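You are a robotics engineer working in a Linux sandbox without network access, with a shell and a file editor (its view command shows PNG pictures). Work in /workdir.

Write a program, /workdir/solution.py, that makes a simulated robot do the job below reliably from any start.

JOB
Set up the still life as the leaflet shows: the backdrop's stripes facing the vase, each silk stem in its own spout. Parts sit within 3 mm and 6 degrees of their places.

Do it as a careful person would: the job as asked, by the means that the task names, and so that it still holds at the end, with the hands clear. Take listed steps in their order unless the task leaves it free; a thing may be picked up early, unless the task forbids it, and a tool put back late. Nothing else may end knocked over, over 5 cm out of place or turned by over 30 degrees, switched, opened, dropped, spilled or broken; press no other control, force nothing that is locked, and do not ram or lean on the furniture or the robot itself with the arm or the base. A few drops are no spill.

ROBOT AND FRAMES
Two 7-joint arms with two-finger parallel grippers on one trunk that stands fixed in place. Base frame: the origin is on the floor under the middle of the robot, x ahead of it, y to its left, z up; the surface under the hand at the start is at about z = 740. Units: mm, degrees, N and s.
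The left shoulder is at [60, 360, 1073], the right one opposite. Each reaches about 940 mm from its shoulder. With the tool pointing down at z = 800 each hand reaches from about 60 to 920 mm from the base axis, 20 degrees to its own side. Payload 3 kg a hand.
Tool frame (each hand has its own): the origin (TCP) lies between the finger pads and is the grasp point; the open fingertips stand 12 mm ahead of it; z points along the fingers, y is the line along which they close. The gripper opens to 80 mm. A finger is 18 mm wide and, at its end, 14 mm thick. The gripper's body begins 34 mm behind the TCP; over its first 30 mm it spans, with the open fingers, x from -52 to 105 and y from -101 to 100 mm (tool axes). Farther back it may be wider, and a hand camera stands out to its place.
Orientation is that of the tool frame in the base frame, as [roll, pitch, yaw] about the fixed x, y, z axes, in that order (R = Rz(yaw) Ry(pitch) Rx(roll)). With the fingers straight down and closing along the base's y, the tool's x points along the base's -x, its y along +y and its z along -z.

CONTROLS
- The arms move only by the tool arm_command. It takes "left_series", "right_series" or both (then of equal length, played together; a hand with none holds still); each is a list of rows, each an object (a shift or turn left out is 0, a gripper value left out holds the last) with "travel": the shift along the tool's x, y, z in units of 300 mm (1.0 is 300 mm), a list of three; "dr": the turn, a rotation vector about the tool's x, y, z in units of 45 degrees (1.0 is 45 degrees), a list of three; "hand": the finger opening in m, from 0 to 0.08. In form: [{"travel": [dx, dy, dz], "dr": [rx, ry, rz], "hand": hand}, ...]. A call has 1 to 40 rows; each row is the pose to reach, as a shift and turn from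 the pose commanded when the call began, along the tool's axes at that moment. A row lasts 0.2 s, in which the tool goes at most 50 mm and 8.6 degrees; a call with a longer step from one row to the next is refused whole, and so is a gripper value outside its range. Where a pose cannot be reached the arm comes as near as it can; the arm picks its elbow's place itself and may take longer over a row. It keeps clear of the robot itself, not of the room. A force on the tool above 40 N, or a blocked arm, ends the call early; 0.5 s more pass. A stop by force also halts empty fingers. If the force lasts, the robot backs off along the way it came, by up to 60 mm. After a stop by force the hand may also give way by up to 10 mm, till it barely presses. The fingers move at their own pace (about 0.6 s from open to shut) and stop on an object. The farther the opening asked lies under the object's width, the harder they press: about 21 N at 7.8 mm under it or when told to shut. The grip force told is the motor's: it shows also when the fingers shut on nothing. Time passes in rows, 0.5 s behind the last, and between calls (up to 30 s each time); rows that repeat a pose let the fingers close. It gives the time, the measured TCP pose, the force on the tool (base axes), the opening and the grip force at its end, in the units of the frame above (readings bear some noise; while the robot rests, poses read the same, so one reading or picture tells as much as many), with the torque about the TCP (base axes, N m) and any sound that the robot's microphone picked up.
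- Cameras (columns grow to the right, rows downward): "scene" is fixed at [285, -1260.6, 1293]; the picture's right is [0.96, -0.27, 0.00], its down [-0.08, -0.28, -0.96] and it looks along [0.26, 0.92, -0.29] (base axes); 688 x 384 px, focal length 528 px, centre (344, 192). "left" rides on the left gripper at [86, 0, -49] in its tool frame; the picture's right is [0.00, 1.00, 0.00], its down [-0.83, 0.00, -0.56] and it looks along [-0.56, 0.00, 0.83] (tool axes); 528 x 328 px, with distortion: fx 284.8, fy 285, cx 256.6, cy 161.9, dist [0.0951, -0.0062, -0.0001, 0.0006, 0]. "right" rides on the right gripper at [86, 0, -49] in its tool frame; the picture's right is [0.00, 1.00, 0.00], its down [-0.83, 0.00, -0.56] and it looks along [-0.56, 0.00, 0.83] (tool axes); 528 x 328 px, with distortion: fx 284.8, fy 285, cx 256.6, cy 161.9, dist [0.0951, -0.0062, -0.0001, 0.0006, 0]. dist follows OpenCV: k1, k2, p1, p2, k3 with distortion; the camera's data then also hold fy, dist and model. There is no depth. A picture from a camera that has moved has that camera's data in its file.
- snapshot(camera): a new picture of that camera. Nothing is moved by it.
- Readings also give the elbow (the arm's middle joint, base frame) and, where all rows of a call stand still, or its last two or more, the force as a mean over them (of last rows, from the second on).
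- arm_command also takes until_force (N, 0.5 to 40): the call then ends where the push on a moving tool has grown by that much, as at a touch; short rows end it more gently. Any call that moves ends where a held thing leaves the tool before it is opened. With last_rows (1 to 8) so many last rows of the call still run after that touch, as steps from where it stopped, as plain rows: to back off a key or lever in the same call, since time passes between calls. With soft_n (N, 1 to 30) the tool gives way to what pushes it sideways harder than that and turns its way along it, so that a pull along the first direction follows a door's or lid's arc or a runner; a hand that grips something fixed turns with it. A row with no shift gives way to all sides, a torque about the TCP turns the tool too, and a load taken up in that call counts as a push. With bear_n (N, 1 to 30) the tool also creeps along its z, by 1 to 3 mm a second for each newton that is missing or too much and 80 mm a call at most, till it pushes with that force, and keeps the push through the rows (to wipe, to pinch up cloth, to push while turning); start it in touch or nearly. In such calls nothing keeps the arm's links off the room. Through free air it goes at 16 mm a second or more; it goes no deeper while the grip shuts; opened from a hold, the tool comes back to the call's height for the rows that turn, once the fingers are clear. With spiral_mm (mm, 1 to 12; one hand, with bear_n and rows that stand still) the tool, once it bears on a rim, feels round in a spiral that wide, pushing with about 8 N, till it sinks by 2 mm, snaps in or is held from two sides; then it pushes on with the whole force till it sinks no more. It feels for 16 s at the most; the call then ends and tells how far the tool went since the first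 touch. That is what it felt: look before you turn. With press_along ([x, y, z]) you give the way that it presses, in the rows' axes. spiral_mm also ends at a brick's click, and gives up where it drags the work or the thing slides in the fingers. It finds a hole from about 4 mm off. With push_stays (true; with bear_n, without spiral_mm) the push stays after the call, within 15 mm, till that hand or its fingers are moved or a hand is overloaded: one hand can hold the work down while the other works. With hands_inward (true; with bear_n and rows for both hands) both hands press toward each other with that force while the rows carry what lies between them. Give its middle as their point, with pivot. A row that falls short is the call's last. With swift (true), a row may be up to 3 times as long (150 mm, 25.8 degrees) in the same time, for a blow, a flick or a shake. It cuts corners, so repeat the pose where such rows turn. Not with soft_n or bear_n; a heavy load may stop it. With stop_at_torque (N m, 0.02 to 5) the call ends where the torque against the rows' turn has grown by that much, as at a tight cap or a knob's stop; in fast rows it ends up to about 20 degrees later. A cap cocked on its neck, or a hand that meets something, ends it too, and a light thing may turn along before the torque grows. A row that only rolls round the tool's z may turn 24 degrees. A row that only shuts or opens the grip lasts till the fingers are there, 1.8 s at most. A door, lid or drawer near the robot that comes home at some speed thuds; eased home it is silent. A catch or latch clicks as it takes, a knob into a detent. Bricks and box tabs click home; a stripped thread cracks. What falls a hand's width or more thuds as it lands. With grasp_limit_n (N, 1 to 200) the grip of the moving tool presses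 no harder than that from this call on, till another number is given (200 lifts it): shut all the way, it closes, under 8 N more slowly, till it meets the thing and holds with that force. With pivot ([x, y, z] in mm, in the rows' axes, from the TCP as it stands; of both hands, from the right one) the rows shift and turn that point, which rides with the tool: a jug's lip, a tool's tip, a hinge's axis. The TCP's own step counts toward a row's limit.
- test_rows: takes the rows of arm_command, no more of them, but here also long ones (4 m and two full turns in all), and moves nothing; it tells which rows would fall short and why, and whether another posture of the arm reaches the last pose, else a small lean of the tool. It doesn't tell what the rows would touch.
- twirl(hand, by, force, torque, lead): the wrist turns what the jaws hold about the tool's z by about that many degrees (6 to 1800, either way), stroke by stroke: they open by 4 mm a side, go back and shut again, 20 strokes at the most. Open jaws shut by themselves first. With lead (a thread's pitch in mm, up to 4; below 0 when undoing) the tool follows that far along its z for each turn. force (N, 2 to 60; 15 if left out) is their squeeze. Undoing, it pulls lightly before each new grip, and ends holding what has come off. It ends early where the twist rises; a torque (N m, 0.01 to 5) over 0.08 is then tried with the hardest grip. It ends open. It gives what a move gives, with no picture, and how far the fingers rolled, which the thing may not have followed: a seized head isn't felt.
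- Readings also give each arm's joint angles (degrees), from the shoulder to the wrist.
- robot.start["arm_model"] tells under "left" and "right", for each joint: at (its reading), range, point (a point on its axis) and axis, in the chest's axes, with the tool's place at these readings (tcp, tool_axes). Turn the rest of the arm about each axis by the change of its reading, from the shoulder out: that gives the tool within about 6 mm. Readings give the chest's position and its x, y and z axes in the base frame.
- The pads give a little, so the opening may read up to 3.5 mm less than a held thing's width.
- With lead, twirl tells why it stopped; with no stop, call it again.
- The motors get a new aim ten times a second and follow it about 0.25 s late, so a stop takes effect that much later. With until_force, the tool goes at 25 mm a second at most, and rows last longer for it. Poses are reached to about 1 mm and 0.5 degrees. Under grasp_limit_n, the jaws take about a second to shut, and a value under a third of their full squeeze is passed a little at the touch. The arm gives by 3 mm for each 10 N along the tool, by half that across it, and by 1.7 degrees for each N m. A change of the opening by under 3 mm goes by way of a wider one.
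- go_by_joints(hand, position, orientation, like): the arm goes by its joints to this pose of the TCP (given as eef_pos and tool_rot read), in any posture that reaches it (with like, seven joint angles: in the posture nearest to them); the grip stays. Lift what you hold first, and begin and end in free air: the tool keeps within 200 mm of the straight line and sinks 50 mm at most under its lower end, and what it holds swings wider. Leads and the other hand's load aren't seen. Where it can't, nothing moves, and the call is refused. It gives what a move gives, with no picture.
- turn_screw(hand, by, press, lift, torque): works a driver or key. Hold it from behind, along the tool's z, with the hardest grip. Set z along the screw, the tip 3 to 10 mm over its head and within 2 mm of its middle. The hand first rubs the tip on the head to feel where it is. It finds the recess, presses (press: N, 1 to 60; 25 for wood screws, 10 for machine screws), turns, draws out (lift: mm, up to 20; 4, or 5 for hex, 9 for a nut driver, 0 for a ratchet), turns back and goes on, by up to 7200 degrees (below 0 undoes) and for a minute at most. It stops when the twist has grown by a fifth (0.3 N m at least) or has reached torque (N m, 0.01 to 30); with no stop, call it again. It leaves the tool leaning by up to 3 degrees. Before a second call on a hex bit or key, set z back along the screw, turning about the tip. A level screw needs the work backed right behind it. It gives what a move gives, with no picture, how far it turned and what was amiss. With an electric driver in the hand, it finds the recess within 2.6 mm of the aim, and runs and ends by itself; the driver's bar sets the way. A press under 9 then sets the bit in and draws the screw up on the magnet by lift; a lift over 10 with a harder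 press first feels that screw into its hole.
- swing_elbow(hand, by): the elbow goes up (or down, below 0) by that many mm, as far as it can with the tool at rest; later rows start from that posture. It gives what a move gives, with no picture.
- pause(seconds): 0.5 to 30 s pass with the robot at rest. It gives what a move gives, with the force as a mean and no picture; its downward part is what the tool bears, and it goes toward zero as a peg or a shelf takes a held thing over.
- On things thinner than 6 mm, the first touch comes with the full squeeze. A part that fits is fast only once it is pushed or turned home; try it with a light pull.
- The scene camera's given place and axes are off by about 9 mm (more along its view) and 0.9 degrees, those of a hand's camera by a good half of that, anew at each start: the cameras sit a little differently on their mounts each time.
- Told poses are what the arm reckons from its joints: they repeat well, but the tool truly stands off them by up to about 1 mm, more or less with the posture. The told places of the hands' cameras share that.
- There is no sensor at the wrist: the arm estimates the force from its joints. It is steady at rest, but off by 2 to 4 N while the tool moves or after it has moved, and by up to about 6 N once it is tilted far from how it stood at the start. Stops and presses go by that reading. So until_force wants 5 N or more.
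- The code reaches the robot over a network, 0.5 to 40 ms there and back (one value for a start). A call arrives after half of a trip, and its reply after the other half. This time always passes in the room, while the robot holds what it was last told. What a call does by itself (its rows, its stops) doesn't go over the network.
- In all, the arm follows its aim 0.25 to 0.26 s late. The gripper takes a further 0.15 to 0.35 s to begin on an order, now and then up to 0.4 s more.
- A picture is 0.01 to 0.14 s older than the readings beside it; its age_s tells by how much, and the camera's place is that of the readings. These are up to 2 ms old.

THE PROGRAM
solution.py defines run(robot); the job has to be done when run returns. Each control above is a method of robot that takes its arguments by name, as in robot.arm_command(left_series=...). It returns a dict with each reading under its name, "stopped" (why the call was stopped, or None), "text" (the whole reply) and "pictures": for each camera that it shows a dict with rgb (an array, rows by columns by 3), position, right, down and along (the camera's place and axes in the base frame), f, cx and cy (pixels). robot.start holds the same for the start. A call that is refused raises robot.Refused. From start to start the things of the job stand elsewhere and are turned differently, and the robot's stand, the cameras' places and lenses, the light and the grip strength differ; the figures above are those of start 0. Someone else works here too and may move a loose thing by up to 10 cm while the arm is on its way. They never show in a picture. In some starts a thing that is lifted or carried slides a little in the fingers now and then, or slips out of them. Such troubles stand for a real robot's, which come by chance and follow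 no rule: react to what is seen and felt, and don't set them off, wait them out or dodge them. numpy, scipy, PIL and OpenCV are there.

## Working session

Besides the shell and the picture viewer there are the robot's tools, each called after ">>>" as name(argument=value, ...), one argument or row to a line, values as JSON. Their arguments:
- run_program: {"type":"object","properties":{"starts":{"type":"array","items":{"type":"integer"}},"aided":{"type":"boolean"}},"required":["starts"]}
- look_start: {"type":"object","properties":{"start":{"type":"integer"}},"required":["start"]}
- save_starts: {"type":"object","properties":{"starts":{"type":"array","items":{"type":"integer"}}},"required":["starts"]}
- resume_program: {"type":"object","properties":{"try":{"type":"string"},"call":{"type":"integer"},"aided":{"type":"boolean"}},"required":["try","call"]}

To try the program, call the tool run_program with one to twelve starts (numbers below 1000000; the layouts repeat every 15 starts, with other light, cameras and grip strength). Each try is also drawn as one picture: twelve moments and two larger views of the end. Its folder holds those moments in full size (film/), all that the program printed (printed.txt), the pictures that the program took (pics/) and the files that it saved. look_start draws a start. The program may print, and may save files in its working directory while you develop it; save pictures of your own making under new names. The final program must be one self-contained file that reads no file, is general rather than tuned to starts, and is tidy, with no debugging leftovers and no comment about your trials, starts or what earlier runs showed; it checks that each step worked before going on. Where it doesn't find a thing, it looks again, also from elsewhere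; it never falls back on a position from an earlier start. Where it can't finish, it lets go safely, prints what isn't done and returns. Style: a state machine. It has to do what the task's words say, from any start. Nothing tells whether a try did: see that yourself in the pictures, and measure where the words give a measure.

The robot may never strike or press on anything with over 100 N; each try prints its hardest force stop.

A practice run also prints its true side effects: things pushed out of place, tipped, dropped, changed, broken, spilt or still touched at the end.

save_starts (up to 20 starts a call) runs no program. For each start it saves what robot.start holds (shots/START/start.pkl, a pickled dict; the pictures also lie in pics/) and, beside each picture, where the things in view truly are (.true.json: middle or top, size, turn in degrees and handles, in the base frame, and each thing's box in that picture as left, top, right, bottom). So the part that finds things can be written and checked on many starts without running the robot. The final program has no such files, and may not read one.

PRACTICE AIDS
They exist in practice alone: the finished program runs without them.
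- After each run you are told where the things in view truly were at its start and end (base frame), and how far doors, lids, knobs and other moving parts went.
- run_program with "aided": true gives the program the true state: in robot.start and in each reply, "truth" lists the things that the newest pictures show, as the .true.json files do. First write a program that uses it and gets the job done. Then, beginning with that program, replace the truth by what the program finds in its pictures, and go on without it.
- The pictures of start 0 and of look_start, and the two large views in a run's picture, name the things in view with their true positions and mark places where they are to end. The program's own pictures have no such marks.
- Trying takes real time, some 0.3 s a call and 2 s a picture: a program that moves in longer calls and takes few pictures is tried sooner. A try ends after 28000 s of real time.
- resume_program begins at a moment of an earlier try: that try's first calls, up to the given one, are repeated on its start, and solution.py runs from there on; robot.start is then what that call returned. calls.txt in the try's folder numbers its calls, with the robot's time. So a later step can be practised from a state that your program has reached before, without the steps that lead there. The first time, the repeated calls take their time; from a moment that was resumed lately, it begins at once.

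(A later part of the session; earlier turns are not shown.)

```bash
cd /workdir/dev; cat src/c_view.py src/d_parts.py
```

```text
# ---------------------------------------------------------------- pictures and model fitting

# Hues: shares of red over green and of green over blue, the distances at which they fade, pixels to grow by.
HUES = {"rose": (0.25, -0.08, 0.07, 0.11, 0), "poppy": (0.28, 0.18, 0.08, 0.14, 0), "daisy": (0.08, 0.27, 0.05, 0.1, 1),
        "fern": (-0.19, 0.17, 0.07, 0.12, 0), "sprig": (-0.065, 0.3, 0.06, 0.11, 0), "china": (0.004, 0.008, 0.016, 0.03, 0)}


def ramp(x, zero, one):
    return np.clip((x - zero) / (one - zero), 0, 1)


class View:
    """One picture with its camera. Colours are balanced so that the stage is neutral."""

    def __init__(self, picture, mount=np.eye(4), white=np.ones(3)):
        self.raw = picture["rgb"].astype(np.float32)
        self.white = np.asarray(white, np.float32)
        self.told = pose(picture["position"], axes(picture["along"], np.array(picture["right"], float)))
        self.T = self.told @ mount
        self.f = np.array([picture["f"], picture.get("fy", picture["f"])])
        self.centre = np.array([picture["cx"], picture["cy"]])
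        self.dist = np.array(picture.get("dist", np.zeros(5)), float)
        self.size = np.array(self.raw.shape[1::-1])
        self.open_to = np.full(self.raw.shape[:2], 1e4, np.float32)
        self.channels = {}

    @property
    def eye(self):
        return self.T[:3, 3]

    def depth(self, points):
        return (points - self.eye) @ self.T[:3, 2]

    def project(self, points):
        c = (np.asarray(points, float) - self.eye) @ self.T[:3, :3]
        z = np.maximum(c[..., 2], 1.0)
        x, y = c[..., 0] / z, c[..., 1] / z
        r = np.minimum(x * x + y * y, 2.0)
        k1, k2, p1, p2, k3 = self.dist
        g = 1 + r * (k1 + r * (k2 + r * k3))
        bent = [x * g + 2 * p1 * x * y + p2 * (r + 2 * x * x), y * g + p1 * (r + 2 * y * y) + 2 * p2 * x * y]
        return np.stack(bent, -1) * self.f + self.centre

    def rays(self, pixels):
        K = np.array([[self.f[0], 0, self.centre[0]], [0, self.f[1], self.centre[1]], [0, 0, 1]])
        flat = cv2.undistortPoints(np.asarray(pixels, float).reshape(-1, 1, 2), K, self.dist).reshape(-1, 2)
        return unit(np.c_[flat, np.ones(len(flat))] @ self.T[:3, :3].T)

    def at(self, image, pixels):
        return map_coordinates(image, [pixels[..., 1], pixels[..., 0]], order=1, mode="nearest")

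    def shows(self, pixels, depth):
        """Which points lie in the picture with no known thing before them."""
        inside = ((pixels >= 2) & (pixels < self.size - 3)).all(-1) & (depth > 30)
        i = np.where(inside[..., None], pixels + 0.5, 0).astype(int)
        return inside & (self.open_to[i[..., 1], i[..., 0]] > depth)

    def sample(self, image, points):
        """The picture's values at these points, and which of them are in view."""
        pixels = self.project(points)
        i = np.clip(pixels + 0.5, 0, self.size - 1).astype(int)
        return image[i[..., 1], i[..., 0]], self.shows(pixels, self.depth(points))

    def hull(self, points, border):
        """The pixels that a convex thing covers."""
        points, mask = points[self.depth(points) > 5], np.zeros(self.open_to.shape, np.uint8)
        if len(points) > 2:
            hull = cv2.convexHull(np.clip(self.project(points), -3000, 3000).astype(np.int32))
            cv2.polylines(cv2.fillConvexPoly(mask, hull, 1), [hull], True, 1, 2 * border + 1)
        return mask > 0

    def cover(self, blocks, spheres):
        """Notes how far the view is open before it meets these blocks and balls."""
        rays = self.rays(lattice((0, 0), self.size - 1, 3))
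        reach = np.full(len(rays), 1e4)
        for T, half, _ in blocks:
            start, way = apply(inv(T), self.eye), rays @ T[:3, :3] + 1e-9
            one, two = (-half - start) / way, (half - start) / way
            enter, leave = np.minimum(one, two).max(1), np.maximum(one, two).min(1)
            reach = np.where((enter < leave) & (enter > 0), np.minimum(reach, enter + 14), reach)
        reach = (reach * (rays @ self.T[:3, 2])).reshape(-(-(self.size[0] - 1) // 3) + 1, -1).T
        self.open_to = np.minimum(self.open_to, cv2.resize(cv2.dilate(reach.astype(np.float32), None), tuple(self.size)))
        depth = self.depth(spheres[:, :3])
        for k in np.nonzero(depth > spheres[:, 3] + 10)[0]:
            middle = np.clip(self.project(spheres[k, :3]), -3000, 3000).astype(int)
            mask = cv2.circle(np.zeros(self.open_to.shape, np.uint8), middle.tolist(),
                              int(self.f[0] * spheres[k, 3] / depth[k] + 2), 1, -1)
            np.minimum(self.open_to, depth[k] - spheres[k, 3], out=self.open_to, where=mask > 0)

    def channel(self, name):
        """A picture of how much each pixel has of one colour, little changed by shade."""
        if name not in self.channels:
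            r, g, b = cv2.GaussianBlur(self.raw / self.white, (0, 0), 0.6).transpose(2, 0, 1)
            total = r + g + b + 30
            if name in HUES:
                red, yellow, near, far, grown = HUES[name]
                image = ramp(np.hypot((r - g) / total - red, (g - b) / total - yellow), far, near)
                self.channels[name] = cv2.dilate(image, None, iterations=grown)
            else:
                self.channels[name] = {
                    "dark": lambda: -0.3 * np.log(total),
                    "white": lambda: 0.3 * np.log((np.minimum(np.minimum(r, g), b) + 20) / (np.median(b) + 20)),
                    "blue": lambda: (b - (r + g) / 2) / total,
                    "green": lambda: (g - np.maximum(r, b)) / total,
                    "lime": lambda: (g - (r + b) / 2) / total,
                    "yellow": lambda: (np.minimum(r, g) - b) / total,
                    "stalk": lambda: ramp(cv2.dilate(self.channel("green"), None), 0.01, 0.045),
                    "glaze": lambda: ramp(self.channel("blue"), 0.08, 0.16),
                }[name]()
        return self.channels[name]


class Shape:
    """A part's looks: convex pieces whose outline shows in one colour, and marks on it.

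    A mark is (points, colour, width, facing): a band of that width, or with width 0 an edge
    with the colour on its left as seen from the side it faces.
    """

    def __init__(self, pieces, colour, marks=(), step=4.0):
        self.pieces, self.colour, self.marks, self.step = pieces, colour, marks, step

    def outline(self, view, T):
        """Points on the outline, with the outward direction in the picture."""
        hulls, found = [], []
        for piece in self.pieces:
            points = apply(T, piece)
            pixels = view.project(points)
            order = cv2.convexHull(pixels.astype(np.float32), returnPoints=False)[:, 0]
            ring = points[np.r_[order, order[0]]]
            hulls.append(np.cross(ring[:-1] - view.eye, ring[1:] - view.eye))
            run = np.r_[0, np.cumsum(norm(np.diff(ring, axis=0)))]
            stops = np.arange(self.step / 2, run[-1], self.step)
            k = np.searchsorted(run, stops) - 1
            along = unit(ring[k + 1] - ring[k])
            found.append((ring[k] + along * (stops - run[k])[:, None], along))
        points, along = (np.concatenate(x) for x in zip(*found))
        sight = points - view.eye
        beside = sight + 0.4 * unit(np.cross(along, sight))
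        covered = np.any([(beside @ planes.T > 0).all(1) for planes in hulls], axis=0)
        return points[~covered], -along[~covered]

    def features(self, view, T):
        if self.pieces:
            yield (*self.outline(view, T), self.colour, 0)
        for points, colour, width, facing in self.marks:
            points, along = apply(T, points[0]), points[1] @ T[:3, :3].T
            seen = unit(view.eye - points) @ (T[:3, :3] @ facing) > 0.2
            yield points[seen], along[seen], colour, width


class Rod(Shape):
    """A green stem along z between two heights, with some leaf blades. Its ends count if they are its true ends."""

    def __init__(self, low, high, tip=False, neck=False, blades=()):
        super().__init__(blades, "lime", step=3)
        self.heights = np.arange(low + 2, high - 1, 2.0)
        self.ends = [(low, -1)] * tip + [(high, 1)] * neck

    def features(self, view, T):
        axis = T[:3, 2]
        middles = T[:3, 3] + self.heights[:, None] * axis
        side = STEM_RADIUS * unit(np.cross(axis, middles - view.eye))
        points, along = [middles + side, middles - side], [-axis + 0 * side, axis + 0 * side]
        for height, outward in self.ends:
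            sight = unit(T[:3, 3] + height * axis - view.eye)
            side = unit(np.cross(axis, sight))
            if outward < 0 or sight @ axis > -0.35:
                rim = 1.6 * np.sign(sight @ axis) * np.cross(side, axis) * (outward < 0)
                points.append(T[:3, 3] + height * axis + rim + np.linspace(-0.6, 0.6, 4)[:, None] * side)
                along.append(np.tile(outward * side, (4, 1)))
        yield np.concatenate(points), np.concatenate(along), "green", 0
        yield from super().features(view, T)


def curve(*strands):
    """Points along some polylines, with their directions."""
    return (np.concatenate([(s[1:] + s[:-1]) / 2 for s in strands]),
            np.concatenate([unit(np.diff(s, axis=0)) for s in strands]))


def loop(points):
    return np.r_[points, points[:1]]


def feel_edges(view, points, along, colour, width, reach):
    """Looks across each model point for its edge or band, up to reach pixels away.

    Returns the points in view, the pixels' change across the edge per mm, the offsets and strengths.
    """
    pixels = view.project(points)
    seen = view.shows(pixels, view.depth(points))
    points, along, pixels = points[seen], along[seen], pixels[seen]
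    tangent = unit(view.project(points + 0.1 * along) - pixels)
    normal = np.c_[-tangent[:, 1], tangent[:, 0]]
    slope = np.stack([((view.project(points + 0.1 * e) - pixels) * normal).sum(1) for e in np.eye(3)], 1) / 0.1
    steps = np.arange(-reach - 0.5, reach + 0.6, 0.5)
    spots = pixels[:, None] + steps[None, :, None] * normal[:, None]
    image = view.channel(colour)

    def profile(offset):
        at = spots + (normal * np.reshape(offset, (-1, 1)))[:, None]
        return sum(view.at(image, at + s * tangent[:, None]) for s in (-1, 0, 1)) / 3

    if width:
        half = np.maximum(width / 2 * norm(slope), 0.9)
        fall, rise = profile(half - 1) - profile(half + 1), profile(1 - half) - profile(-half - 1)
        response = (fall + rise) / 2 - 0.25 * abs(fall - rise)
    else:
        response = profile(-1) - profile(1)
    response = response * view.shows(spots, view.depth(points)[:, None] - 30 * (view.depth(points)[:, None] > 90))
    best = np.argmax((response * (1 - 0.4 * (steps / (reach + 0.5)) ** 2))[:, 1:-1], 1) + 1
    a, b, c = (response[np.arange(len(points)), best + k] for k in (-1, 0, 1))
    bend = np.minimum(a + c - 2 * b, -1e-9)
    offset = steps[best] + 0.5 * np.clip((a - c) / (2 * bend), -1, 1)
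    return points, slope, offset, np.maximum(b, 0)


def measure(shape, T, view, reach):
    found = [feel_edges(view, *feature, reach) for feature in shape.features(view, T)]
    weights = [np.minimum(f[3] / max(np.quantile(f[3], 0.5), 0.008), 1) ** 2 if len(f[3]) else f[3] for f in found]
    points, slope, offset, strength = (np.concatenate(x) for x in zip(*found))
    return points, slope, offset, np.concatenate(weights) * np.where(strength > 0.012, 1, 0.15)


def fit(shape, T, views, spread, reaches=(8, 5, 3, 2, 2), wobble=0.0, mount=None):
    """Moves a shape from T onto its edges in the views; returns its pose and the share of edges met.

    spread: how far it may be off, along and about its own axes. wobble: how far each camera may be
    off its told place; the views are corrected. mount: how far all may be off alike on their mount.
    """
    sway = [wobble] * 3 + [wobble / 6] * 3
    sigma = np.maximum(np.r_[spread, np.zeros(6) if mount is None else mount, sway * len(views)], 1e-4)
    x = np.zeros(len(sigma))
    start, placed, share = T, [v.T for v in views], 0.0
    for reach in reaches:
        rows, offsets, weights = [], [], []
        for k, view in enumerate(views):
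            points, slope, offset, weight = measure(shape, T, view, reach)
            J = np.zeros((len(points), len(x)))
            for first, frame, sign in ((0, T, 1), (6, view.T, -1), (12 + 6 * k, view.T, -1)):
                J[:, first:first + 3] = sign * slope @ frame[:3, :3]
                J[:, first + 3:first + 6] = sign * np.radians(np.cross(points - frame[:3, 3], slope) @ frame[:3, :3])
            rows.append(J), offsets.append(offset), weights.append(weight)
        J, offset, weight = np.concatenate(rows), np.concatenate(offsets), np.concatenate(weights)
        if len(J) < 8:
            return T, 0.0
        step = np.zeros(len(x))
        for scale in np.geomspace(reach, reach / 5, 5):
            w = weight / (1 + ((offset - J @ step) / scale) ** 2) ** 2 / (0.5 + scale) ** 2
            step = np.linalg.solve((J.T * w) @ J + np.diag(sigma ** -2.0), (J.T * w) @ offset - x / sigma ** 2)
        x += step
        moves = [pose(m[:3], from_rotvec(m[3:])) for m in x.reshape(-1, 6)]
        T = start @ moves[0]
        for view, before, move in zip(views, placed, moves[2:]):
            view.T = before @ moves[1] @ move
        share = float(np.mean((abs(offset - J @ step) < 1.0) & (weight > 0.15)))
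    if mount is not None:
        return T, share, moves[1]
    return T, share


def evidence(views, poses, probes):
    """For each pose, how well the colours at its probe points bear it out. A probe is (points, colour, weight)."""
    poses, score = np.asarray(poses), np.zeros(len(poses))
    for points, colour, weight in probes:
        places = points @ poses[:, :3, :3].transpose(0, 2, 1) + poses[:, None, :3, 3]
        middles = places.mean(1)
        total, count = np.zeros(places.shape[:2]), np.zeros(places.shape[:2])
        for view in views:
            near = (abs(view.project(middles) - view.centre) < view.size / 2 + 90).all(1)
            values, seen = view.sample(view.channel(colour), places[near])
            total[near] += values * seen
            count[near] += seen
        score = score + weight * (total / (count + 0.5)).mean(1)
    return score


def peaks(poses, scores, count, apart):
    """The best poses that keep apart from each other."""
    scores, best = scores.copy(), []
    while len(best) < count and scores.max() > 0:
        best.append(poses[np.argmax(scores)])
        scores[norm(poses[:, :3, 3] - best[-1][:3, 3]) < apart] = 0
    return best


def spread_out(frame, low, high, step, yaws=(0,)):
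    """Upright poses all over a box."""
    places = lattice(low, high, step)
    poses = np.repeat(np.array([pose(R=turn(Z, yaw)) for yaw in yaws])[:, None], len(places), 1)
    poses[:, :, :3, 3] = places
    return frame @ poses.reshape(-1, 4, 4)


# ---------------------------------------------------------------- the parts

# The stage's frame: the middle of its top, x toward the slot, y to the left, z up.
STAGE_HEIGHT = 768.0
BOARD_LEVEL, TABLE_LEVEL, RAIL_TOP = -16.0, -28.0, 22.0
STEM_RADIUS, SPOUT_DEPTH = 2.2, 29.0
RING = pose((-22, 0, 0))
SLOT = pose((58, 0, 0))
HOLDER = pose((-50, 335.5, BOARD_LEVEL), turn(Z, 90) @ turn(Y, 2))
RACK_HOLES = np.array([(x, 225, -12) for x in (70, 10, -50, -110, -170)], float)
BOARD = ((-220, -380, -30), (120, 380, BOARD_LEVEL))
PLINTH = ((-75, -140, -20), (75, 140, 0))
ON_TABLE = [BOARD, PLINTH, ((50, -136, 0), (67, 136, RAIL_TOP)), ((-46, -40, 0), (2, 40, 5)),
            ((-200, 200, -20), (100, 250, 24)), ((-188, 326, -20), (88, 346, 8))]
ROOM = [((-262, -502, -100), (450, 1600, TABLE_LEVEL)), ((-390, 503, -100), (450, 1600, TABLE_LEVEL)),
        ((-120, 700, -30), (450, 1600, 70)), ((200, 750, -30), (450, 1600, 260)), ((445, -2000, -800), (900, 2000, 1500))]
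LEAFLET_LEAN = pose(R=turn(Y, 36))
ROBOT_BASE = block(np.eye(4), (-400, -560, 0), (240, 560, 745))
HALF_TURN = pose(R=turn(Z, 180))

# The lid's frame: the middle of its plug's underside, y along the row. A spout's: its mouth, z outward.
SPOUTS = {name: pose((0, side * y, z), turn(X, -side * lean)) for name, side, y, z, lean in (
    ("rose", 1, 0, 46.1, 0), ("daisy", 1, 23.5, 44.8, 18), ("poppy", -1, 23.5, 44.8, 18),
    ("sprig", -1, 44.2, 40.8, 36), ("fern", 1, 44.2, 40.8, 36))}


def stage_shape():
    lines = []
    for side, k in itertools.product((1, -1), range(-5, 6)):
        t = np.arange(-20, 20) * 0.17 + 0.08
        p = np.c_[45.8 + 45.5 * t, 9.9 + 44.95 * (k + side * t), 0 * t]
        plain = (abs(p[:, 0] + 14) < 56) & (abs(p[:, 1]) < 135) & (norm((p - RING[:3, 3]) / [36, 54, 1]) > 1)
        lines += [p[i:i + 2] for i in np.nonzero(plain[1:] & plain[:-1])[0]]
    return Shape([corners((-75, -140, BOARD_LEVEL), (75, 140, 0)), corners((50, -135.5, 0), (66.3, 135.5, RAIL_TOP))],
                 "white", [(curve(*lines), "dark", 1, Z),
                           (curve(line((58, -125, 21), (58, 125, 21), 6)), "dark", 4, Z),
                           (curve(loop(apply(RING, oval(24.5, 40.6, 2.6, 48)))), "dark", 6, Z)], step=6)


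STAGE = stage_shape()
LEAFLET = Shape([apply(LEAFLET_LEAN, corners((0, -210, 0), (0.5, 210, 328)))], "white", step=8)


class Part:
    """A loose part, all in its own frame.

    shape, probes: its looks. boxes: its bulk, as (low, high, rounding). twins: turns that leave it alike.
    holds: (tool pose, cost) for taking it to its seat; spare_holds serve only to put it aside.
    base, seat: what it belongs on, and where. entry: the poses that lead into the seat. rest: how it is laid down.
    """

    twins, spare_holds, rest, peek = [np.eye(4), HALF_TURN], [], pose(1.5 * Z), np.zeros(3)
    opening, squeeze, width, release = 20, 0, (0, 0), 20

    def __init__(self, height):
        self.middle = height / 2 * Z
        self.balls = np.concatenate([balls(lattice(low, high, max(1.2 * r, 4 if low[:2] == high[:2] else 18)), r)
                                     for low, high, r in self.boxes])
        self.seated_shape = self.shape

    def blocks(self, T):
        return [block(T, *box) for box in self.boxes]

    def balls_at(self, T):
        return np.c_[apply(T, self.balls[:, :3]), self.balls[:, 3]]

    def misfit(self, T, seat):
        """How far and by how many degrees it is off a seat."""
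        return min((gap(T @ twin, seat) for twin in self.twins), key=lambda off: off[1])


class Backdrop(Part):
    """Its frame: the middle of its lower edge, with the stripes facing -x. It enters the slot corner first."""

    base, seat, twins, rest, peek = "stage", SLOT, [np.eye(4)], None, -45 * X
    width, boxes = (1.2, 4.5), [((0, -128, 2), (0, 128, 248), 2)]
    holds = [(pose(228 * Z, axes(-Z, side * Y)), 0) for side in (1, -1)]
    entry = [pose((0, 130 - inward, height), turn(X, -tilt)) @ pose(-130 * Y)
             for inward, height, tilt in ((3, 29, 2), (3, 15, 2), (-0.7, 15, 2), (-0.7, 15, 0), (0, 10, 0), (0, 0.3, 0))]

    def __init__(self):
        face = [(-1.5, 130, 24), (-1.5, -130, 24), (-1.5, -130, 250), (-1.5, 130, 250), (-1.5, 130, 24)]
        edges = [line(a, b, 8) for a, b in zip(face[1:], face[2:])] + [line((-1.5, 130, 0), (-1.5, -130, 0), 8)]
        for y in (-92.7, -30.9, 30.9, 92.7):
            edges += [line((-1.5, y + 10.7, 4), (-1.5, y + 10.7, 246), 12), line((-1.5, y - 10.7, 246), (-1.5, y - 10.7, 4), 12)]
        self.shape = Shape([], "", [(curve(*edges), "yellow", 0, -X)])
        self.probes = [(lattice((-2, -124, 50), (-2, 124, 236), 62), "daisy", 1.6),
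                       (lattice((-2, -93, 50), (-2, 93, 236), 62), "daisy", -1)]
        super().__init__(250)


class Vase(Part):
    """Its frame: the middle of its foot, y along its length. The fingers hold it from inside."""

    base, seat, entry = "stage", RING, [pose(11 * Z), pose(0.3 * Z)]
    opening, squeeze, width = 10, 80, (34, 56)
    holds = [(pose(84 * Z, TOOL_DOWN), 0)]
    boxes = [((0, -18, 18), (0, 18, 24), 18), ((0, -28, 40), (0, 28, 60), 27.5), ((-12, -35, 78), (12, 35, 78), 10)]

    def __init__(self):
        rings = [oval(b, a, z) for z, a, b in ((0, 36, 18.5), (4, 36, 18.5), (10, 40.2, 20.2), (20, 47.2, 23.5),
                                               (30, 52.5, 26), (42, 55, 27.5), (55, 53.8, 26.8), (68, 50.6, 25),
                                               (78, 45.3, 22.2), (88, 45.1, 22))]
        self.shape = Shape([np.r_[a, b] for a, b in zip(rings, rings[1:])], "blue",
                           [(curve(loop(oval(17.9, 41.1, 88, 64))), "dark", 0, Z)], step=3)
        self.probes = [(np.r_[oval(18, 44, 40, 10), oval(14, 36, 78, 8)], "glaze", 2), (oval(42, 70, 45, 16), "glaze", -1)]
        super().__init__(88)


class Lid(Part):
    """It is held by an outer spout, with the hand's body turned away from the backdrop."""

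    base, seat, entry = "vase", pose(80.5 * Z), [pose(13 * Z), pose(0.3 * Z)]
    width, release = (9, 17), 22
    boxes = [((-14, -37, 7), (14, 37, 7), 7), ((0, -26, 20), (0, 26, 30), 6.5), ((0, -42, 36), (0, 42, 39), 7)]
    spare_holds = [(pose(42 * Z, axes(-Z, Y) @ turn(Y, lean)), 10 + abs(lean) / 3) for lean in (0, 20, -20, 40, -40)]

    def __init__(self):
        tubes = [apply(S, np.r_[oval(6.6, 6.6, 0, 16), oval(6.6, 6.6, -35, 16)]) for S in SPOUTS.values()]
        bores = [(curve(loop(apply(S, oval(3, 3, -1.6, 10)))), "dark", 0, S[:3, 2]) for S in SPOUTS.values()]
        self.shape = Shape([np.r_[oval(23.4, 46.5, 7.3), oval(23.4, 46.5, 13.4)]] + tubes, "white", bores, step=2.5)
        inside, outside = np.r_[oval(15, 36, 13, 10), [apply(S, -8 * Z) for S in SPOUTS.values()]], oval(42, 66, 8, 16)
        self.probes = [(inside, "china", 1.6), (outside, "china", -1), (inside, "white", 2), (outside, "white", -2)]
        across, along, out = SPOUTS["fern"][:3, :3].T
        closing = unit(across - along)
        pointing = -np.sin(np.radians(60)) * out - np.cos(np.radians(60)) * np.cross(closing, out)
        R = np.c_[np.cross(closing, pointing), closing, pointing]
        grip, mirror = pose(SPOUTS["fern"][:3, 3] - R @ (-1.5, 0, 1), R), np.diag([1.0, -1, 1, 1])
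        self.holds = [(g @ half, 0) for g in (grip, mirror @ grip @ mirror) for half in Part.twins]
        super().__init__(46)


class Stem(Part):
    """A silk stem. Its frame: its tip, z toward its head. It is held with the hand's camera on the side of its tip."""

    base, entry, rest = "lid", [pose((SPOUT_DEPTH + 5) * Z), pose(0.5 * Z)], pose(4 * Z, turn(Y, 81))
    opening, width, release = 14, (1.8, 6.5), 15

    def __init__(self, name, bare, length, head, probes, blades=()):
        self.bare, self.length, self.is_leaf = bare, length, bool(blades)
        self.seat = SPOUTS[name] @ pose(-SPOUT_DEPTH * Z)
        self.shape = Rod(0, bare, True, not blades, blades)
        self.boxes = [((0, 0, 2), (0, 0, bare), STEM_RADIUS), *head]
        self.probes = [(line(4 * Z, (bare - 4) * Z, 5), "stalk", 1), (line(-6 * Z, -14 * Z, 4), "stalk", -0.3), *probes]
        self.ends = [(line(Z, 5 * Z, 1), "stalk", 1), (line(-Z, -5 * Z, 1), "stalk", -1)]
        if not blades:
            self.ends += [(bare * Z - 1.2 * points, colour, weight) for points, colour, weight in self.ends]
        super().__init__(length)
        self.seated_shape = Rod(SPOUT_DEPTH + 2, bare, False, not blades, blades)
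        self.head = Space(self.blocks(np.eye(4))[1:])

    def holds_at(self, heights, rolls, leans, depths, turns=(0,)):
        """Holds that keep clear of the head, with the stem so deep between the fingertips."""
        holds = []
        for height, roll, lean, depth, turned in itertools.product(heights, rolls, leans, depths, turns):
            R = turn(Z, roll) @ axes(X, -Z) @ turn(Y, lean) @ turn(Z, turned)
            holds.append((pose(height * Z - (12 - depth) * R[:, 2], R), 0.35 * (11 - depth) ** 2))
        room = self.head.hand_room([g for g, _ in holds], hand_balls(self.opening))
        return [(g, cost + 2 * max(0, 6 - r)) for (g, cost), r in zip(holds, room) if r > 1.5]


class Flower(Stem):
    twins = [pose(R=turn(Z, roll)) for roll in range(0, 360, 10)]

    def __init__(self, name, bare, length, head, probes):
        super().__init__(name, bare, length, [((0, 0, bare + 4), (0, 0, bare + 8), 4.5), head], probes)
        self.holds = [(g, cost + 0.3 * (g[2, 3] - 50) + 25 * abs(g[2, 2] + 0.2))
                      for g, cost in self.holds_at((51, 58, 65, 72), (0,), (0, 10, 20), (3, 4.5, 7, 10))]
        self.spare_holds = [(g, cost + 0.1 * abs(g[2, 3] - 0.6 * bare) + 15 * abs(g[2, 2])) for g, cost in
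                            self.holds_at(range(bare - 10, 12, -11), (0,), (-25, 0, 25), (3, 5, 9), (0, 180))]

    def misfit(self, T, seat):
        return norm(T[:3, 3] - seat[:3, 3]), angle(T[:3, 2], seat[:3, 2])


class Leaf(Stem):
    """Its blade spreads along y."""

    def __init__(self, name, bare, length, outlines, boxes, inside):
        blades = [np.array([(x, side * y, z) for y, z in outline for x in (-0.4, 0.4)])
                  for outline in outlines for side in (1, -1)]
        outside = [(13, bare - 20), (13, bare - 10), (12, length + 6), (30, bare + 30)]
        inside, outside = (np.array([(0, side * y, z) for y, z in points for side in (1, -1)]) for points in (inside, outside))
        super().__init__(name, bare, length, [((0, -y, low), (0, y, high), 2.5) for y, low, high in boxes],
                         [(inside, name, 1), (outside, name, -0.7)], blades)
        self.rest = pose(4 * Z, turn(Y, 90))
        self.holds = self.holds_at((54, 60, 65, 69), range(-90, 90, 10), (5, 15, 25, 35, 45), (3.5, 9))


def bloom(name, bare):
    points = np.r_[line((bare + 12) * Z, (bare + 30) * Z, 5), oval(11, 11, bare + 24, 6)]
    return Flower(name, bare, bare + 35, ((-5.5, -5.5, bare + 22), (5.5, 5.5, bare + 22), 14), [(points, name, 1)])


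# In the leaflet's order.
PARTS = {
    "backdrop": Backdrop(),
    "vase": Vase(),
    "lid": Lid(),
    "rose": bloom("rose", 100),
    "daisy": Flower("daisy", 130, 148, ((-14, -14, 143), (14, 14, 143), 6.5),
                    [(line(133 * Z, 141 * Z, 2), "daisy", 1), (line(136 * Z, 150 * Z, 4), "stalk", -0.3)]),
    "poppy": bloom("poppy", 120),
    "sprig": Leaf("sprig", 78, 155,
                  [[(1, z), (10, z), (18, z + 5), (22, z + 14), (22, z + 23), (12, z + 21), (4, z + 13)] for z in (78, 101, 124)]
                  + [[(0, 124), (7.5, 138), (5, 147), (0, 154)]],
                  [(20, 81, 150)], [(12, 88), (12, 111), (12, 134), (3, 143)]),
    "fern": Leaf("fern", 82, 158, [[(0, 83), (10, 83.5), (19.5, 92), (12.5, 118), (6, 146), (0, 157)]],
                 [(20, 86, 108), (12, 108, 132), (5, 132, 155)], [(7, 87), (13, 90), (9, 102), (7, 118), (3, 138)]),
}
STEMS = list(SPOUTS)
```

```bash
cd /workdir/dev; cat src/e_find.py src/f_bench.py
```

```text
# ---------------------------------------------------------------- finding things in pictures

def rim(low, high, step):
    """Points round a level rectangle."""
    points = lattice(low, high, step)
    return points[np.isclose(points[:, :2], low[:2]).any(1) | np.isclose(points[:, :2], high[:2]).any(1)]


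def find_stage(view):
    probes = [(rim((-66, -130, 0), (40, 130, 0), 35), "white", 1),
              (rim((-100, -165, BOARD_LEVEL), (108, 165, BOARD_LEVEL), 40), "white", -0.7),
              (apply(RING, oval(24.5, 40.6, 2.6, 16)), "white", -0.3)]
    poses = spread_out(pose((0, 0, STAGE_HEIGHT)), (480, -300, 0), (900, 300, 0), 8, (-10, 0, 10))
    for guess in peaks(poses, evidence([view], poses, probes), 4, 30):
        T, share = fit(STAGE, guess, [view], (15, 15, 6, 0.5, 0.5, 6), (12, 8, 5, 3, 2, 2))
        if share > 0.45:
            return pose((*T[:2, 3], STAGE_HEIGHT), axes(Z, T[:3, 0]))
    return None


def find_leaflet(views, stage):
    inside = np.r_[line((0, -200, 5), (0, 200, 5), 25), line((0, 204, 5), (0, 204, 120), 25)]
    probes = [(apply(LEAFLET_LEAN, inside), "white", 1),
              (np.r_[line((-9, -200, 0), (-9, 200, 0), 25), line((-4, 222, 0), (40, 222, 0), 9)], "white", -1)]
    poses = spread_out(stage, (130, -310, TABLE_LEVEL), (260, -200, TABLE_LEVEL), 5, range(-10, 11, 2))
    guess = poses[np.argmax(evidence(views, poses, probes))]
    T, share = fit(LEAFLET, guess, views, (6, 10, 0, 0, 0, 2), (6, 4, 3, 2))
    return T if share > 0.2 else None


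def views_of(views, T, part, count=5):
    """The nearest few views that show a part."""
    points = apply(T, part.balls[:, :3])
    shown = [(view.shows(view.project(points), view.depth(points)).mean(), view) for view in views]
    shown = [(norm(view.eye - points.mean(0)) / share, k, view) for k, (share, view) in enumerate(shown) if share > 0.3]
    return [view for *_, view in sorted(shown)[:count]]


def refit(part, T, views, loose=3.0, shape=None, wobble=0.7):
    """A part's pose as the views show it, if it is about at T; else None."""
    spread = [loose] * 5 + [0 if isinstance(part, Flower) else 2 * loose]
    wobble *= len(views) > 1
    T, share = fit(shape or part.shape, T, views, spread, (12, 8, 5, 3, 2, 2), wobble)
    if isinstance(part, Stem) and shape is None:
        shifts = np.arange(-24.0, 25)
        scores = evidence(views, [T @ pose(s * Z) for s in shifts], part.ends) - 0.005 * abs(shifts)
        T, share = fit(part.shape, T @ pose(shifts[np.argmax(scores)] * Z), views, spread, (5, 3, 2, 2), wobble)
    LOG("refit", part, share, views, T, shape)
    return T if share > 0.4 else None


def find_backdrop(views, stage):
    """In the holder or the slot, either way round."""
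    part = PARTS["backdrop"]
    poses = np.array([stage @ place @ pose(y * Y) @ half for place in (HOLDER, SLOT)
                      for y in range(-100, 101, 4) for half in Part.twins])
    facing = [[view for view in views if unit(view.eye - apply(T, part.middle)) @ T[:3, 0] < -0.25] for T in poses]
    scores = [evidence(near, [T], part.probes)[0] for T, near in zip(poses, facing)]
    best = np.argmax(scores)
    near = views_of(facing[best], poses[best], part)
    return refit(part, poses[best], near, 4) if scores[best] > 0.5 and near else None


def standing(stage, low, high, step, yaws):
    """Upright poses all over a rectangle, each on the table, the board or the stage."""
    poses = spread_out(np.eye(4), (*low, TABLE_LEVEL), (*high, TABLE_LEVEL), step, yaws)
    for low, high in (BOARD, PLINTH):
        poses[((poses[:, :2, 3] > low[:2]) & (poses[:, :2, 3] < high[:2])).all(1), 2, 3] = high[2]
    return stage @ poses


def find_solid(name, views, stage, room, seat):
    """The vase or the lid: first the likely places, then the best fit among its turns at each."""
    part, best = PARTS[name], (0.42, None)
    poses = standing(stage, (-270, -480), (340, 480), 12, (0, 60, 120))
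    poses = np.array([*poses[room.distance(poses[:, :3, 3] + 30 * Z) > 15], *([] if seat is None else [seat])])
    tilts = [(0, 0, 0)] + [(0, 28, 0), (0, -28, 0), (16, 0, 0), (-16, 0, 0)] * (name == "lid")
    turns = [turn(Z, yaw) @ from_rotvec(tilt) for yaw in range(0, 180, 15) for tilt in tilts]
    for place in peaks(poses, evidence(views, poses, part.probes), 5, 60):
        near = views_of(views, place, part)
        poses = np.array([pose(place[:3, 3] + part.middle + by - R @ part.middle, R)
                          for R in turns for by in lattice((-10, -10, -6), (10, 10, 6), 7)])
        scores = evidence(near, poses, part.probes).reshape(len(turns), -1)
        for k in np.argsort(-scores.max(1))[:4] if len(near) > 1 and best[0] < 0.6 else ():
            guess = poses[k * scores.shape[1] + np.argmax(scores[k])]
            T, share = fit(part.shape, guess, [copy.copy(view) for view in near], (10, 10, 10, 12, 12, 12),
                           (10, 8, 6, 4, 3, 2, 2), wobble=0.7)
            if share > best[0] and evidence(near, [T], part.probes)[0] > 0.6:
                best = share, T
    return best[1]


def strokes(view, known):
    """Straight green strokes that no known stem explains, each as the normal of its plane of sight and its end rays."""
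    mask = (view.channel("green") > 0.018) & (view.open_to > 30)
    for name in set(known) & set(STEMS):
        for low, high, rounding in PARTS[name].boxes:
            mask &= ~view.hull(apply(known[name], corners(np.subtract(low, rounding), np.add(high, rounding))), 3)
    count, labels = cv2.connectedComponents(cv2.dilate(mask.astype(np.uint8), None, iterations=2))
    pixels, labels, found = np.argwhere(mask)[:, ::-1], labels[mask], []
    random = np.random.default_rng(0)
    for label in np.nonzero(np.bincount(labels, minlength=count) > 20)[0]:
        rays = view.rays(pixels[labels == label])
        for _ in range(3):
            if len(rays) < 20:
                break
            normals = unit(np.cross(*rays[random.integers(len(rays), size=(2, 60))]))
            off = abs(rays @ normals.T) * view.f[0]
            near = off[:, np.argmax((off < 2).sum(0) * (norm(normals) > 0.5))] < 5
            for _ in range(2):
                normal, way, _ = np.linalg.eigh(rays[near].T @ rays[near])[1].T
                near = abs(rays @ normal) * view.f[0] < 4
            run = rays[near] @ way
            if len(run) > 12 and np.ptp(run) * view.f[0] > 14:
                found.append((view, normal, rays[near][[np.argmin(run), np.argmax(run)]]))
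            rays = rays[abs(rays @ normal) * view.f[0] > 6]
    return found


def over_table(stage, point):
    x, y, z = apply(inv(stage), point)
    return -300 < x < 420 and -520 < y < 620 and -40 < z < 280


def green_lines(views, stage, known):
    """Lines in space along which the views agree on green: poses at their middles, z along them."""
    poses = []
    for (one, n1, rays1), (two, n2, rays2) in itertools.combinations([s for v in views for s in strokes(v, known)], 2):
        if one is two or norm(np.cross(n1, n2)) < 0.12:
            continue
        way = unit(np.cross(n1, n2))
        ends = np.array([a.eye + rays * ((b.eye - a.eye) @ n / (rays @ n + 1e-9))[:, None]
                         for a, rays, b, n in ((one, rays1, two, n2), (two, rays2, one, n1))])
        run = np.sort(ends @ way, axis=1)
        low, high = run[:, 0].max(), run[:, 1].min()
        middle = ends[0, 0] + way * ((low + high) / 2 - ends[0, 0] @ way)
        if high - low > 20 and np.ptp(run) < 200 and over_table(stage, middle):
            poses.append(pose(middle, axes(way, -Z if abs(way[2]) < 0.95 else X)))
    if not poses:
        return []
    scores = evidence(views, poses, [(line(-25 * Z, 25 * Z, 5), "stalk", 1)])
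    lines = []
    for k in np.argsort(-scores)[:200]:
        ends = apply(poses[k], [-20 * Z, 20 * Z])
        if scores[k] > 0.4 and all(norm(apply(inv(T), ends)[:, :2]).max() > 5 for T in lines):
            lines.append(poses[k])
    return lines[:24]


def find_stems(names, views, stage, known, seats):
    """Tries each stem in the rack's holes, in its seat and along the green lines, to see where it fits best."""
    lines, offers, found = green_lines(views, stage, known), [], {}
    for name in names:
        part = PARTS[name]
        rolls = range(0, 180, 30) if part.is_leaf else (0,)
        holes = [stage @ pose(hole) for hole in RACK_HOLES] + [seats[name]] * (seats[name] is not None)
        groups = [(0.3, [T @ pose(R=from_rotvec(tilt) @ turn(Z, roll)) for roll in rolls
                         for tilt in lattice((-2.5, -2.5, 0), (2.5, 2.5, 0), 2.5)]) for T in holes]
        groups += [(0, [T @ pose(R=turn(X, flip) @ turn(Z, roll)) @ pose(-s * Z) for flip in (0, 180) for roll in rolls
                        for s in np.arange(8, part.length if part.is_leaf else part.bare, 3)]) for T in lines]
        for bonus, poses in groups:
            scores = evidence(views_of(views, poses[len(poses) // 4], part, 8), poses, part.probes)
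            offers.append((scores.max() + bonus, name, poses[np.argmax(scores)], part.seated_shape if bonus else None))
    for score, name, T, shape in sorted(offers, key=lambda offer: -offer[0]):
        middle = apply(T, PARTS[name].bare / 2 * Z)
        taken = any(norm(apply(inv(K), middle) * [1, 1, 0]) < 3 and norm(apply(K, 70 * Z) - middle) < 80
                    for other, K in {**known, **found}.items() if other in STEMS)
        near = [copy.copy(view) for view in views_of(views, T, PARTS[name])]
        if score > 1.1 and name not in found and not taken and len(near) > 1:
            T = refit(PARTS[name], T, near, 3, shape)
            if T is not None:
                found[name] = T
    return found


def green_spots(views, stage, known):
    """Places at which some picture shows a stroke that is still unexplained, the longest first."""
    spots = []
    for view, _, rays in sorted((s for v in views for s in strokes(v, known)), key=lambda s: s[2][0] @ s[2][1]):
        ray = rays.mean(0)
        spot = view.eye + ray * (STAGE_HEIGHT - view.eye[2]) / min(ray[2], -1e-3)
        if over_table(stage, spot) and all(norm(spot - other) > 90 for other in spots):
            spots.append(spot)
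    return spots[:3]


# ---------------------------------------------------------------- the bench and the ways of looking at it

def sight_line(azimuth, elevation):
    return turn(Z, azimuth) @ turn(Y, elevation) @ X


def eye_pose(target, distance, azimuth, elevation, roll=0):
    """The tool pose from which the hand's camera looks at a point."""
    sight = sight_line(azimuth, elevation)
    return pose(target - distance * sight, axes(sight, turn(Z, azimuth) @ Y) @ turn(Z, roll)) @ inv(CAMERA)


class Bench:
    """What is known of the table and the things on it."""

    # Where to look from for an overall view: hand, point in the stage's frame, azimuth, elevation.
    ROUND = [("left", (70, 340, 0), -30, 85), ("left", (-60, 400, 0), -60, 68), ("left", (-70, 290, 0), 10, 55),
             ("left", (-160, 130, 0), -15, 66), ("left", (140, 170, 0), -15, 75), ("right", (150, 20, 0), 25, 72),
             ("right", (60, -260, 0), 30, 70), ("right", (-120, -280, 0), 10, 62), ("right", (-130, -20, 0), 0, 62)]

    def __init__(self, robot):
        self.readings = {k: v for k, v in robot.start.items() if k != "pictures"}
        self.arms = {name: Arm(robot, name, self.readings) for name in HANDS}
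        self.stage = self.leaflet = None
        self.places = {}
        self.searching = True
        self.random = np.random.default_rng(1)

    def other(self, arm):
        return self.arms[HANDS[1 - HANDS.index(arm.name)]]

    def nearest_arm(self, point):
        return self.arms["left" if point[1] > 0 else "right"]

    def base_of(self, name):
        """The pose of what a part belongs on, turned the way of the stage."""
        T = self.stage if PARTS[name].base == "stage" else self.places[PARTS[name].base]
        return T if T[:3, 1] @ self.stage[:3, 1] > 0 else T @ HALF_TURN

    def seat_of(self, name):
        """Where a part belongs, or None while what is to bear it is not in place."""
        if PARTS[name].base == "stage" or self.is_seated(PARTS[name].base):
            return self.base_of(name) @ PARTS[name].seat
        return None

    def is_seated(self, name):
        seat = self.seat_of(name)
        if seat is None or name not in self.places:
            return False
        distance, turned = PARTS[name].misfit(self.places[name], seat)
        return distance < 3 + 1.5 * (name in STEMS) and turned < 6

    def furniture(self):
        if self.stage is None:
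            return [ROBOT_BASE, block(np.eye(4), (300, -2000, 0), (2000, 2000, 1015)),
                    block(np.eye(4), (1000, -2000, 0), (2000, 2000, 2500))]
        leaflet = self.stage @ pose((135, -255, TABLE_LEVEL)) if self.leaflet is None else self.leaflet
        half = 260 if self.leaflet is None else 214
        return [ROBOT_BASE, block(leaflet @ LEAFLET_LEAN, (-3, -half, 0), (200, half, 332)),
                *(block(self.stage, *box) for box in ROOM + ON_TABLE)]

    def space(self, arm=None, without=None, extra=()):
        """The room, the parts at their places and, for one arm, the other arm."""
        blocks = self.furniture() + list(extra)
        if self.stage is not None and self.searching:
            blocks.append(block(self.stage, (-300, -500, 0), (400, 500, 145)))
            if "backdrop" not in self.places:
                blocks += [block(self.stage @ place, (-15, -230, 0), (15, 230, 252)) for place in (HOLDER,)]
        for name, T in self.places.items():
            if name != without:
                blocks += PARTS[name].blocks(T)
        return Space(blocks, NOTHING if arm is None else self.other(arm).body())

    def look(self, arm):
        blocks = []
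        if self.stage is not None:
            blocks = [block(self.stage, *box) for box in ON_TABLE]
            if "backdrop" in self.places:
                blocks.append(block(self.places["backdrop"], (-1.5, -130, 0), (1.5, 130, 250)))
        return arm.look(blocks, self.other(arm).body())

    def go(self, arm, poses, costs, targets=None, space=None):
        """Goes to the handiest of some tool poses from which the camera sees the targets."""
        space = self.space(arm) if space is None else space
        poses = np.array(poses)
        room = space.hand_room(poses, arm.hand)
        costs = np.array(costs, float) + 0.5 * np.maximum(0, 50 - room)
        guess = costs + [0.02 * d + 0.15 * a for d, a in (gap(arm.T, T) for T in poses)]
        found = []
        for k in np.argsort(guess):
            if room[k] < 25 or len(found) >= 6 and guess[k] > min(found)[0] - 15 or len(found) >= 14:
                continue
            hidden = 0 if targets is None else 1 - space.sees((poses[k] @ CAMERA)[:3, 3], targets)
            way = arm.posture([poses[k]], space, margin=20) if hidden < 0.6 else None
            if way:
                found.append((way[1] + costs[k] + 150 * hidden, k, way[0][0]))
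        for _, k, q in sorted(found)[:3]:
            route = arm.route(q, space)
            if route:
                arm.travel(route, poses[k])
                return True
        return False

    def park(self, arm):
        side = 1 if arm.name == "left" else -1
        rest = [pose((x, side * y, z), TOOL_DOWN) for x, y, z in ((340, 560, 1170), (380, 620, 1220), (300, 500, 1250))]
        if min(gap(arm.T, T)[0] for T in rest) > 20 and not self.go(arm, rest, (0, 20, 20)):
            raise Trouble(f"the {arm.name} arm cannot get out of the way")

    def glance(self, arm, target, distance, azimuth, elevation):
        """A picture from about this direction, in a list that is empty if there is no way to take it."""
        self.park(self.other(arm))
        changes = list(itertools.product((0, 60), (0, -20, 20), (0, 10, -15), (0, -35, 35)))
        poses = [eye_pose(target, distance + d, azimuth + a, elevation + e, r) for d, a, e, r in changes]
        return [self.look(arm)] if self.go(arm, poses, np.abs(changes) @ [0.3, 1, 1.5, 0.5]) else []

    def look_round(self, arm, targets, distance, count=2, along=None, facing=None):
        """Pictures of some points from directions that differ well.

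        along: the direction of a stem, which is to be seen across. facing: the side to be seen.
        """
        self.park(self.other(arm))
        target, views = np.mean(targets, axis=0), []
        ways = list(itertools.product((0, 70, 140), range(-125, 126, 25), (20, 40, 60, 75, 88), (0, -50, 50)))
        poses = [eye_pose(target, distance + d, a, e, r) for d, a, e, r in ways]
        sights = np.array([sight_line(a, e) for _, a, e, _ in ways])
        costs = np.array([0.3 * d + 0.4 * abs(e - 50) + 0.1 * abs(r) for d, _, e, r in ways])
        if along is not None:
            costs += 120 * (sights @ along) ** 2
        if facing is not None:
            costs += 300 * np.maximum(0, 0.6 + sights @ facing)
        while len(views) < count and self.go(arm, poses, costs, targets):
            views.append(self.look(arm))
            last = views[-1].T[:3, 2]
            apart = angle(sights, last) if along is None else angle(np.cross(sights, along), np.cross(last, along))
            costs = costs + 4 * np.maximum(0, 50 - apart)
        return views

    def inspect(self, name, arm):
        """Measures a part anew from close by."""
        part, T = PARTS[name], self.places[name]
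        if name in STEMS:
            targets = apply(T, line(6 * Z, part.bare * Z, 12))
            targets = targets[Space(self.space(without=name).blocks).distance(targets) > 0.5]
            views = self.look_round(arm, targets, 190, along=T[:3, 2])
        elif name == "backdrop":
            views = self.look_round(arm, apply(T, lattice((-4, -90, 130), (-4, 90, 240), 90)), 280, facing=-T[:3, 0])
        else:
            views = self.look_round(arm, apply(T, oval(20, 42, 1.9 * part.middle[2], 6)), 190)
        in_hole = name in STEMS and self.space(without=name).distance(apply(T, [12 * Z]))[0] < 0
        T = refit(part, T, views, 3, part.seated_shape if in_hole else None) if len(views) > 1 else None
        if T is None:
            raise Trouble(f"the {name} is not where it was")
        self.places[name] = T

    def find_stage(self):
        for name, y, azimuth in (("right", -50, 15), ("left", 50, -15), ("right", -200, 0), ("left", 250, 0)):
            for view in self.glance(self.arms[name], np.array([680, y, STAGE_HEIGHT]), 480, azimuth, 62):
                self.stage = find_stage(view)
            if self.stage is not None:
                return
        raise Trouble("the stage is not to be seen")

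    def calibrate(self, arm):
        """Finds how the camera sits on this hand, and the stage's place, from views all round the stage."""
        side, views = 1 if arm.name == "right" else -1, []
        for azimuth, elevation in ((0, 56), (65, 48), (90, 86), (-45, 52), (-80, 88)):
            views += self.glance(arm, self.stage[:3, 3], 310, side * azimuth, elevation)
        top = apply(self.stage, lattice((-65, -125, 0), (40, 125, 0), 12))
        white = np.concatenate([colours[seen] for colours, seen in (view.sample(view.raw, top) for view in views)])
        white = np.median(white / white.mean(1, keepdims=True).clip(1), axis=0)
        for view in views:
            view.white, view.channels = white.astype(np.float32), {}
        self.stage, share, mount = fit(STAGE, self.stage, views, (10, 10, 3, 0.02, 0.02, 2), (12, 8, 5, 3, 2, 2, 2),
                                       wobble=0.25, mount=(5, 5, 5, 0.6, 0.6, 0.6))
        if share < 0.45 or len(views) < 3:
            raise Trouble(f"the {arm.name} camera does not make out the stage")
        arm.mount, arm.white = arm.mount @ mount, white
        return views

    def overview(self, scatter):
        """Pictures of the whole table, from places that are scattered by so much."""
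        views = []
        for name, point, azimuth, elevation in self.ROUND:
            x, y, a, e = self.random.uniform(-scatter, scatter, 4)
            target = apply(self.stage, np.add(point, (2 * x, 2 * y, 0)))
            views += self.glance(self.arms[name], target, 400, azimuth + a, min(elevation + e / 2, 88))
        return views

    def identify(self, names, views):
        """Enters the places of those of these parts that the views show."""
        if self.leaflet is None:
            self.leaflet = find_leaflet(views, self.stage)
        for name in names:
            if name == "backdrop":
                T = find_backdrop(views, self.stage)
                for view in views * (T is not None):
                    view.cover([block(T, (-1.5, -130, 0), (1.5, 130, 250))], NOTHING)
            elif name not in STEMS:
                T = find_solid(name, views, self.stage, Space(self.furniture()), self.seat_of(name))
            if name not in STEMS and T is not None:
                self.places[name] = T
        for _ in range(2):
            stems = [name for name in names if name in STEMS and name not in self.places]
            if stems:
                seats = {name: self.seat_of(name) for name in stems}
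                self.places.update(find_stems(stems, views, self.stage, self.places, seats))
```

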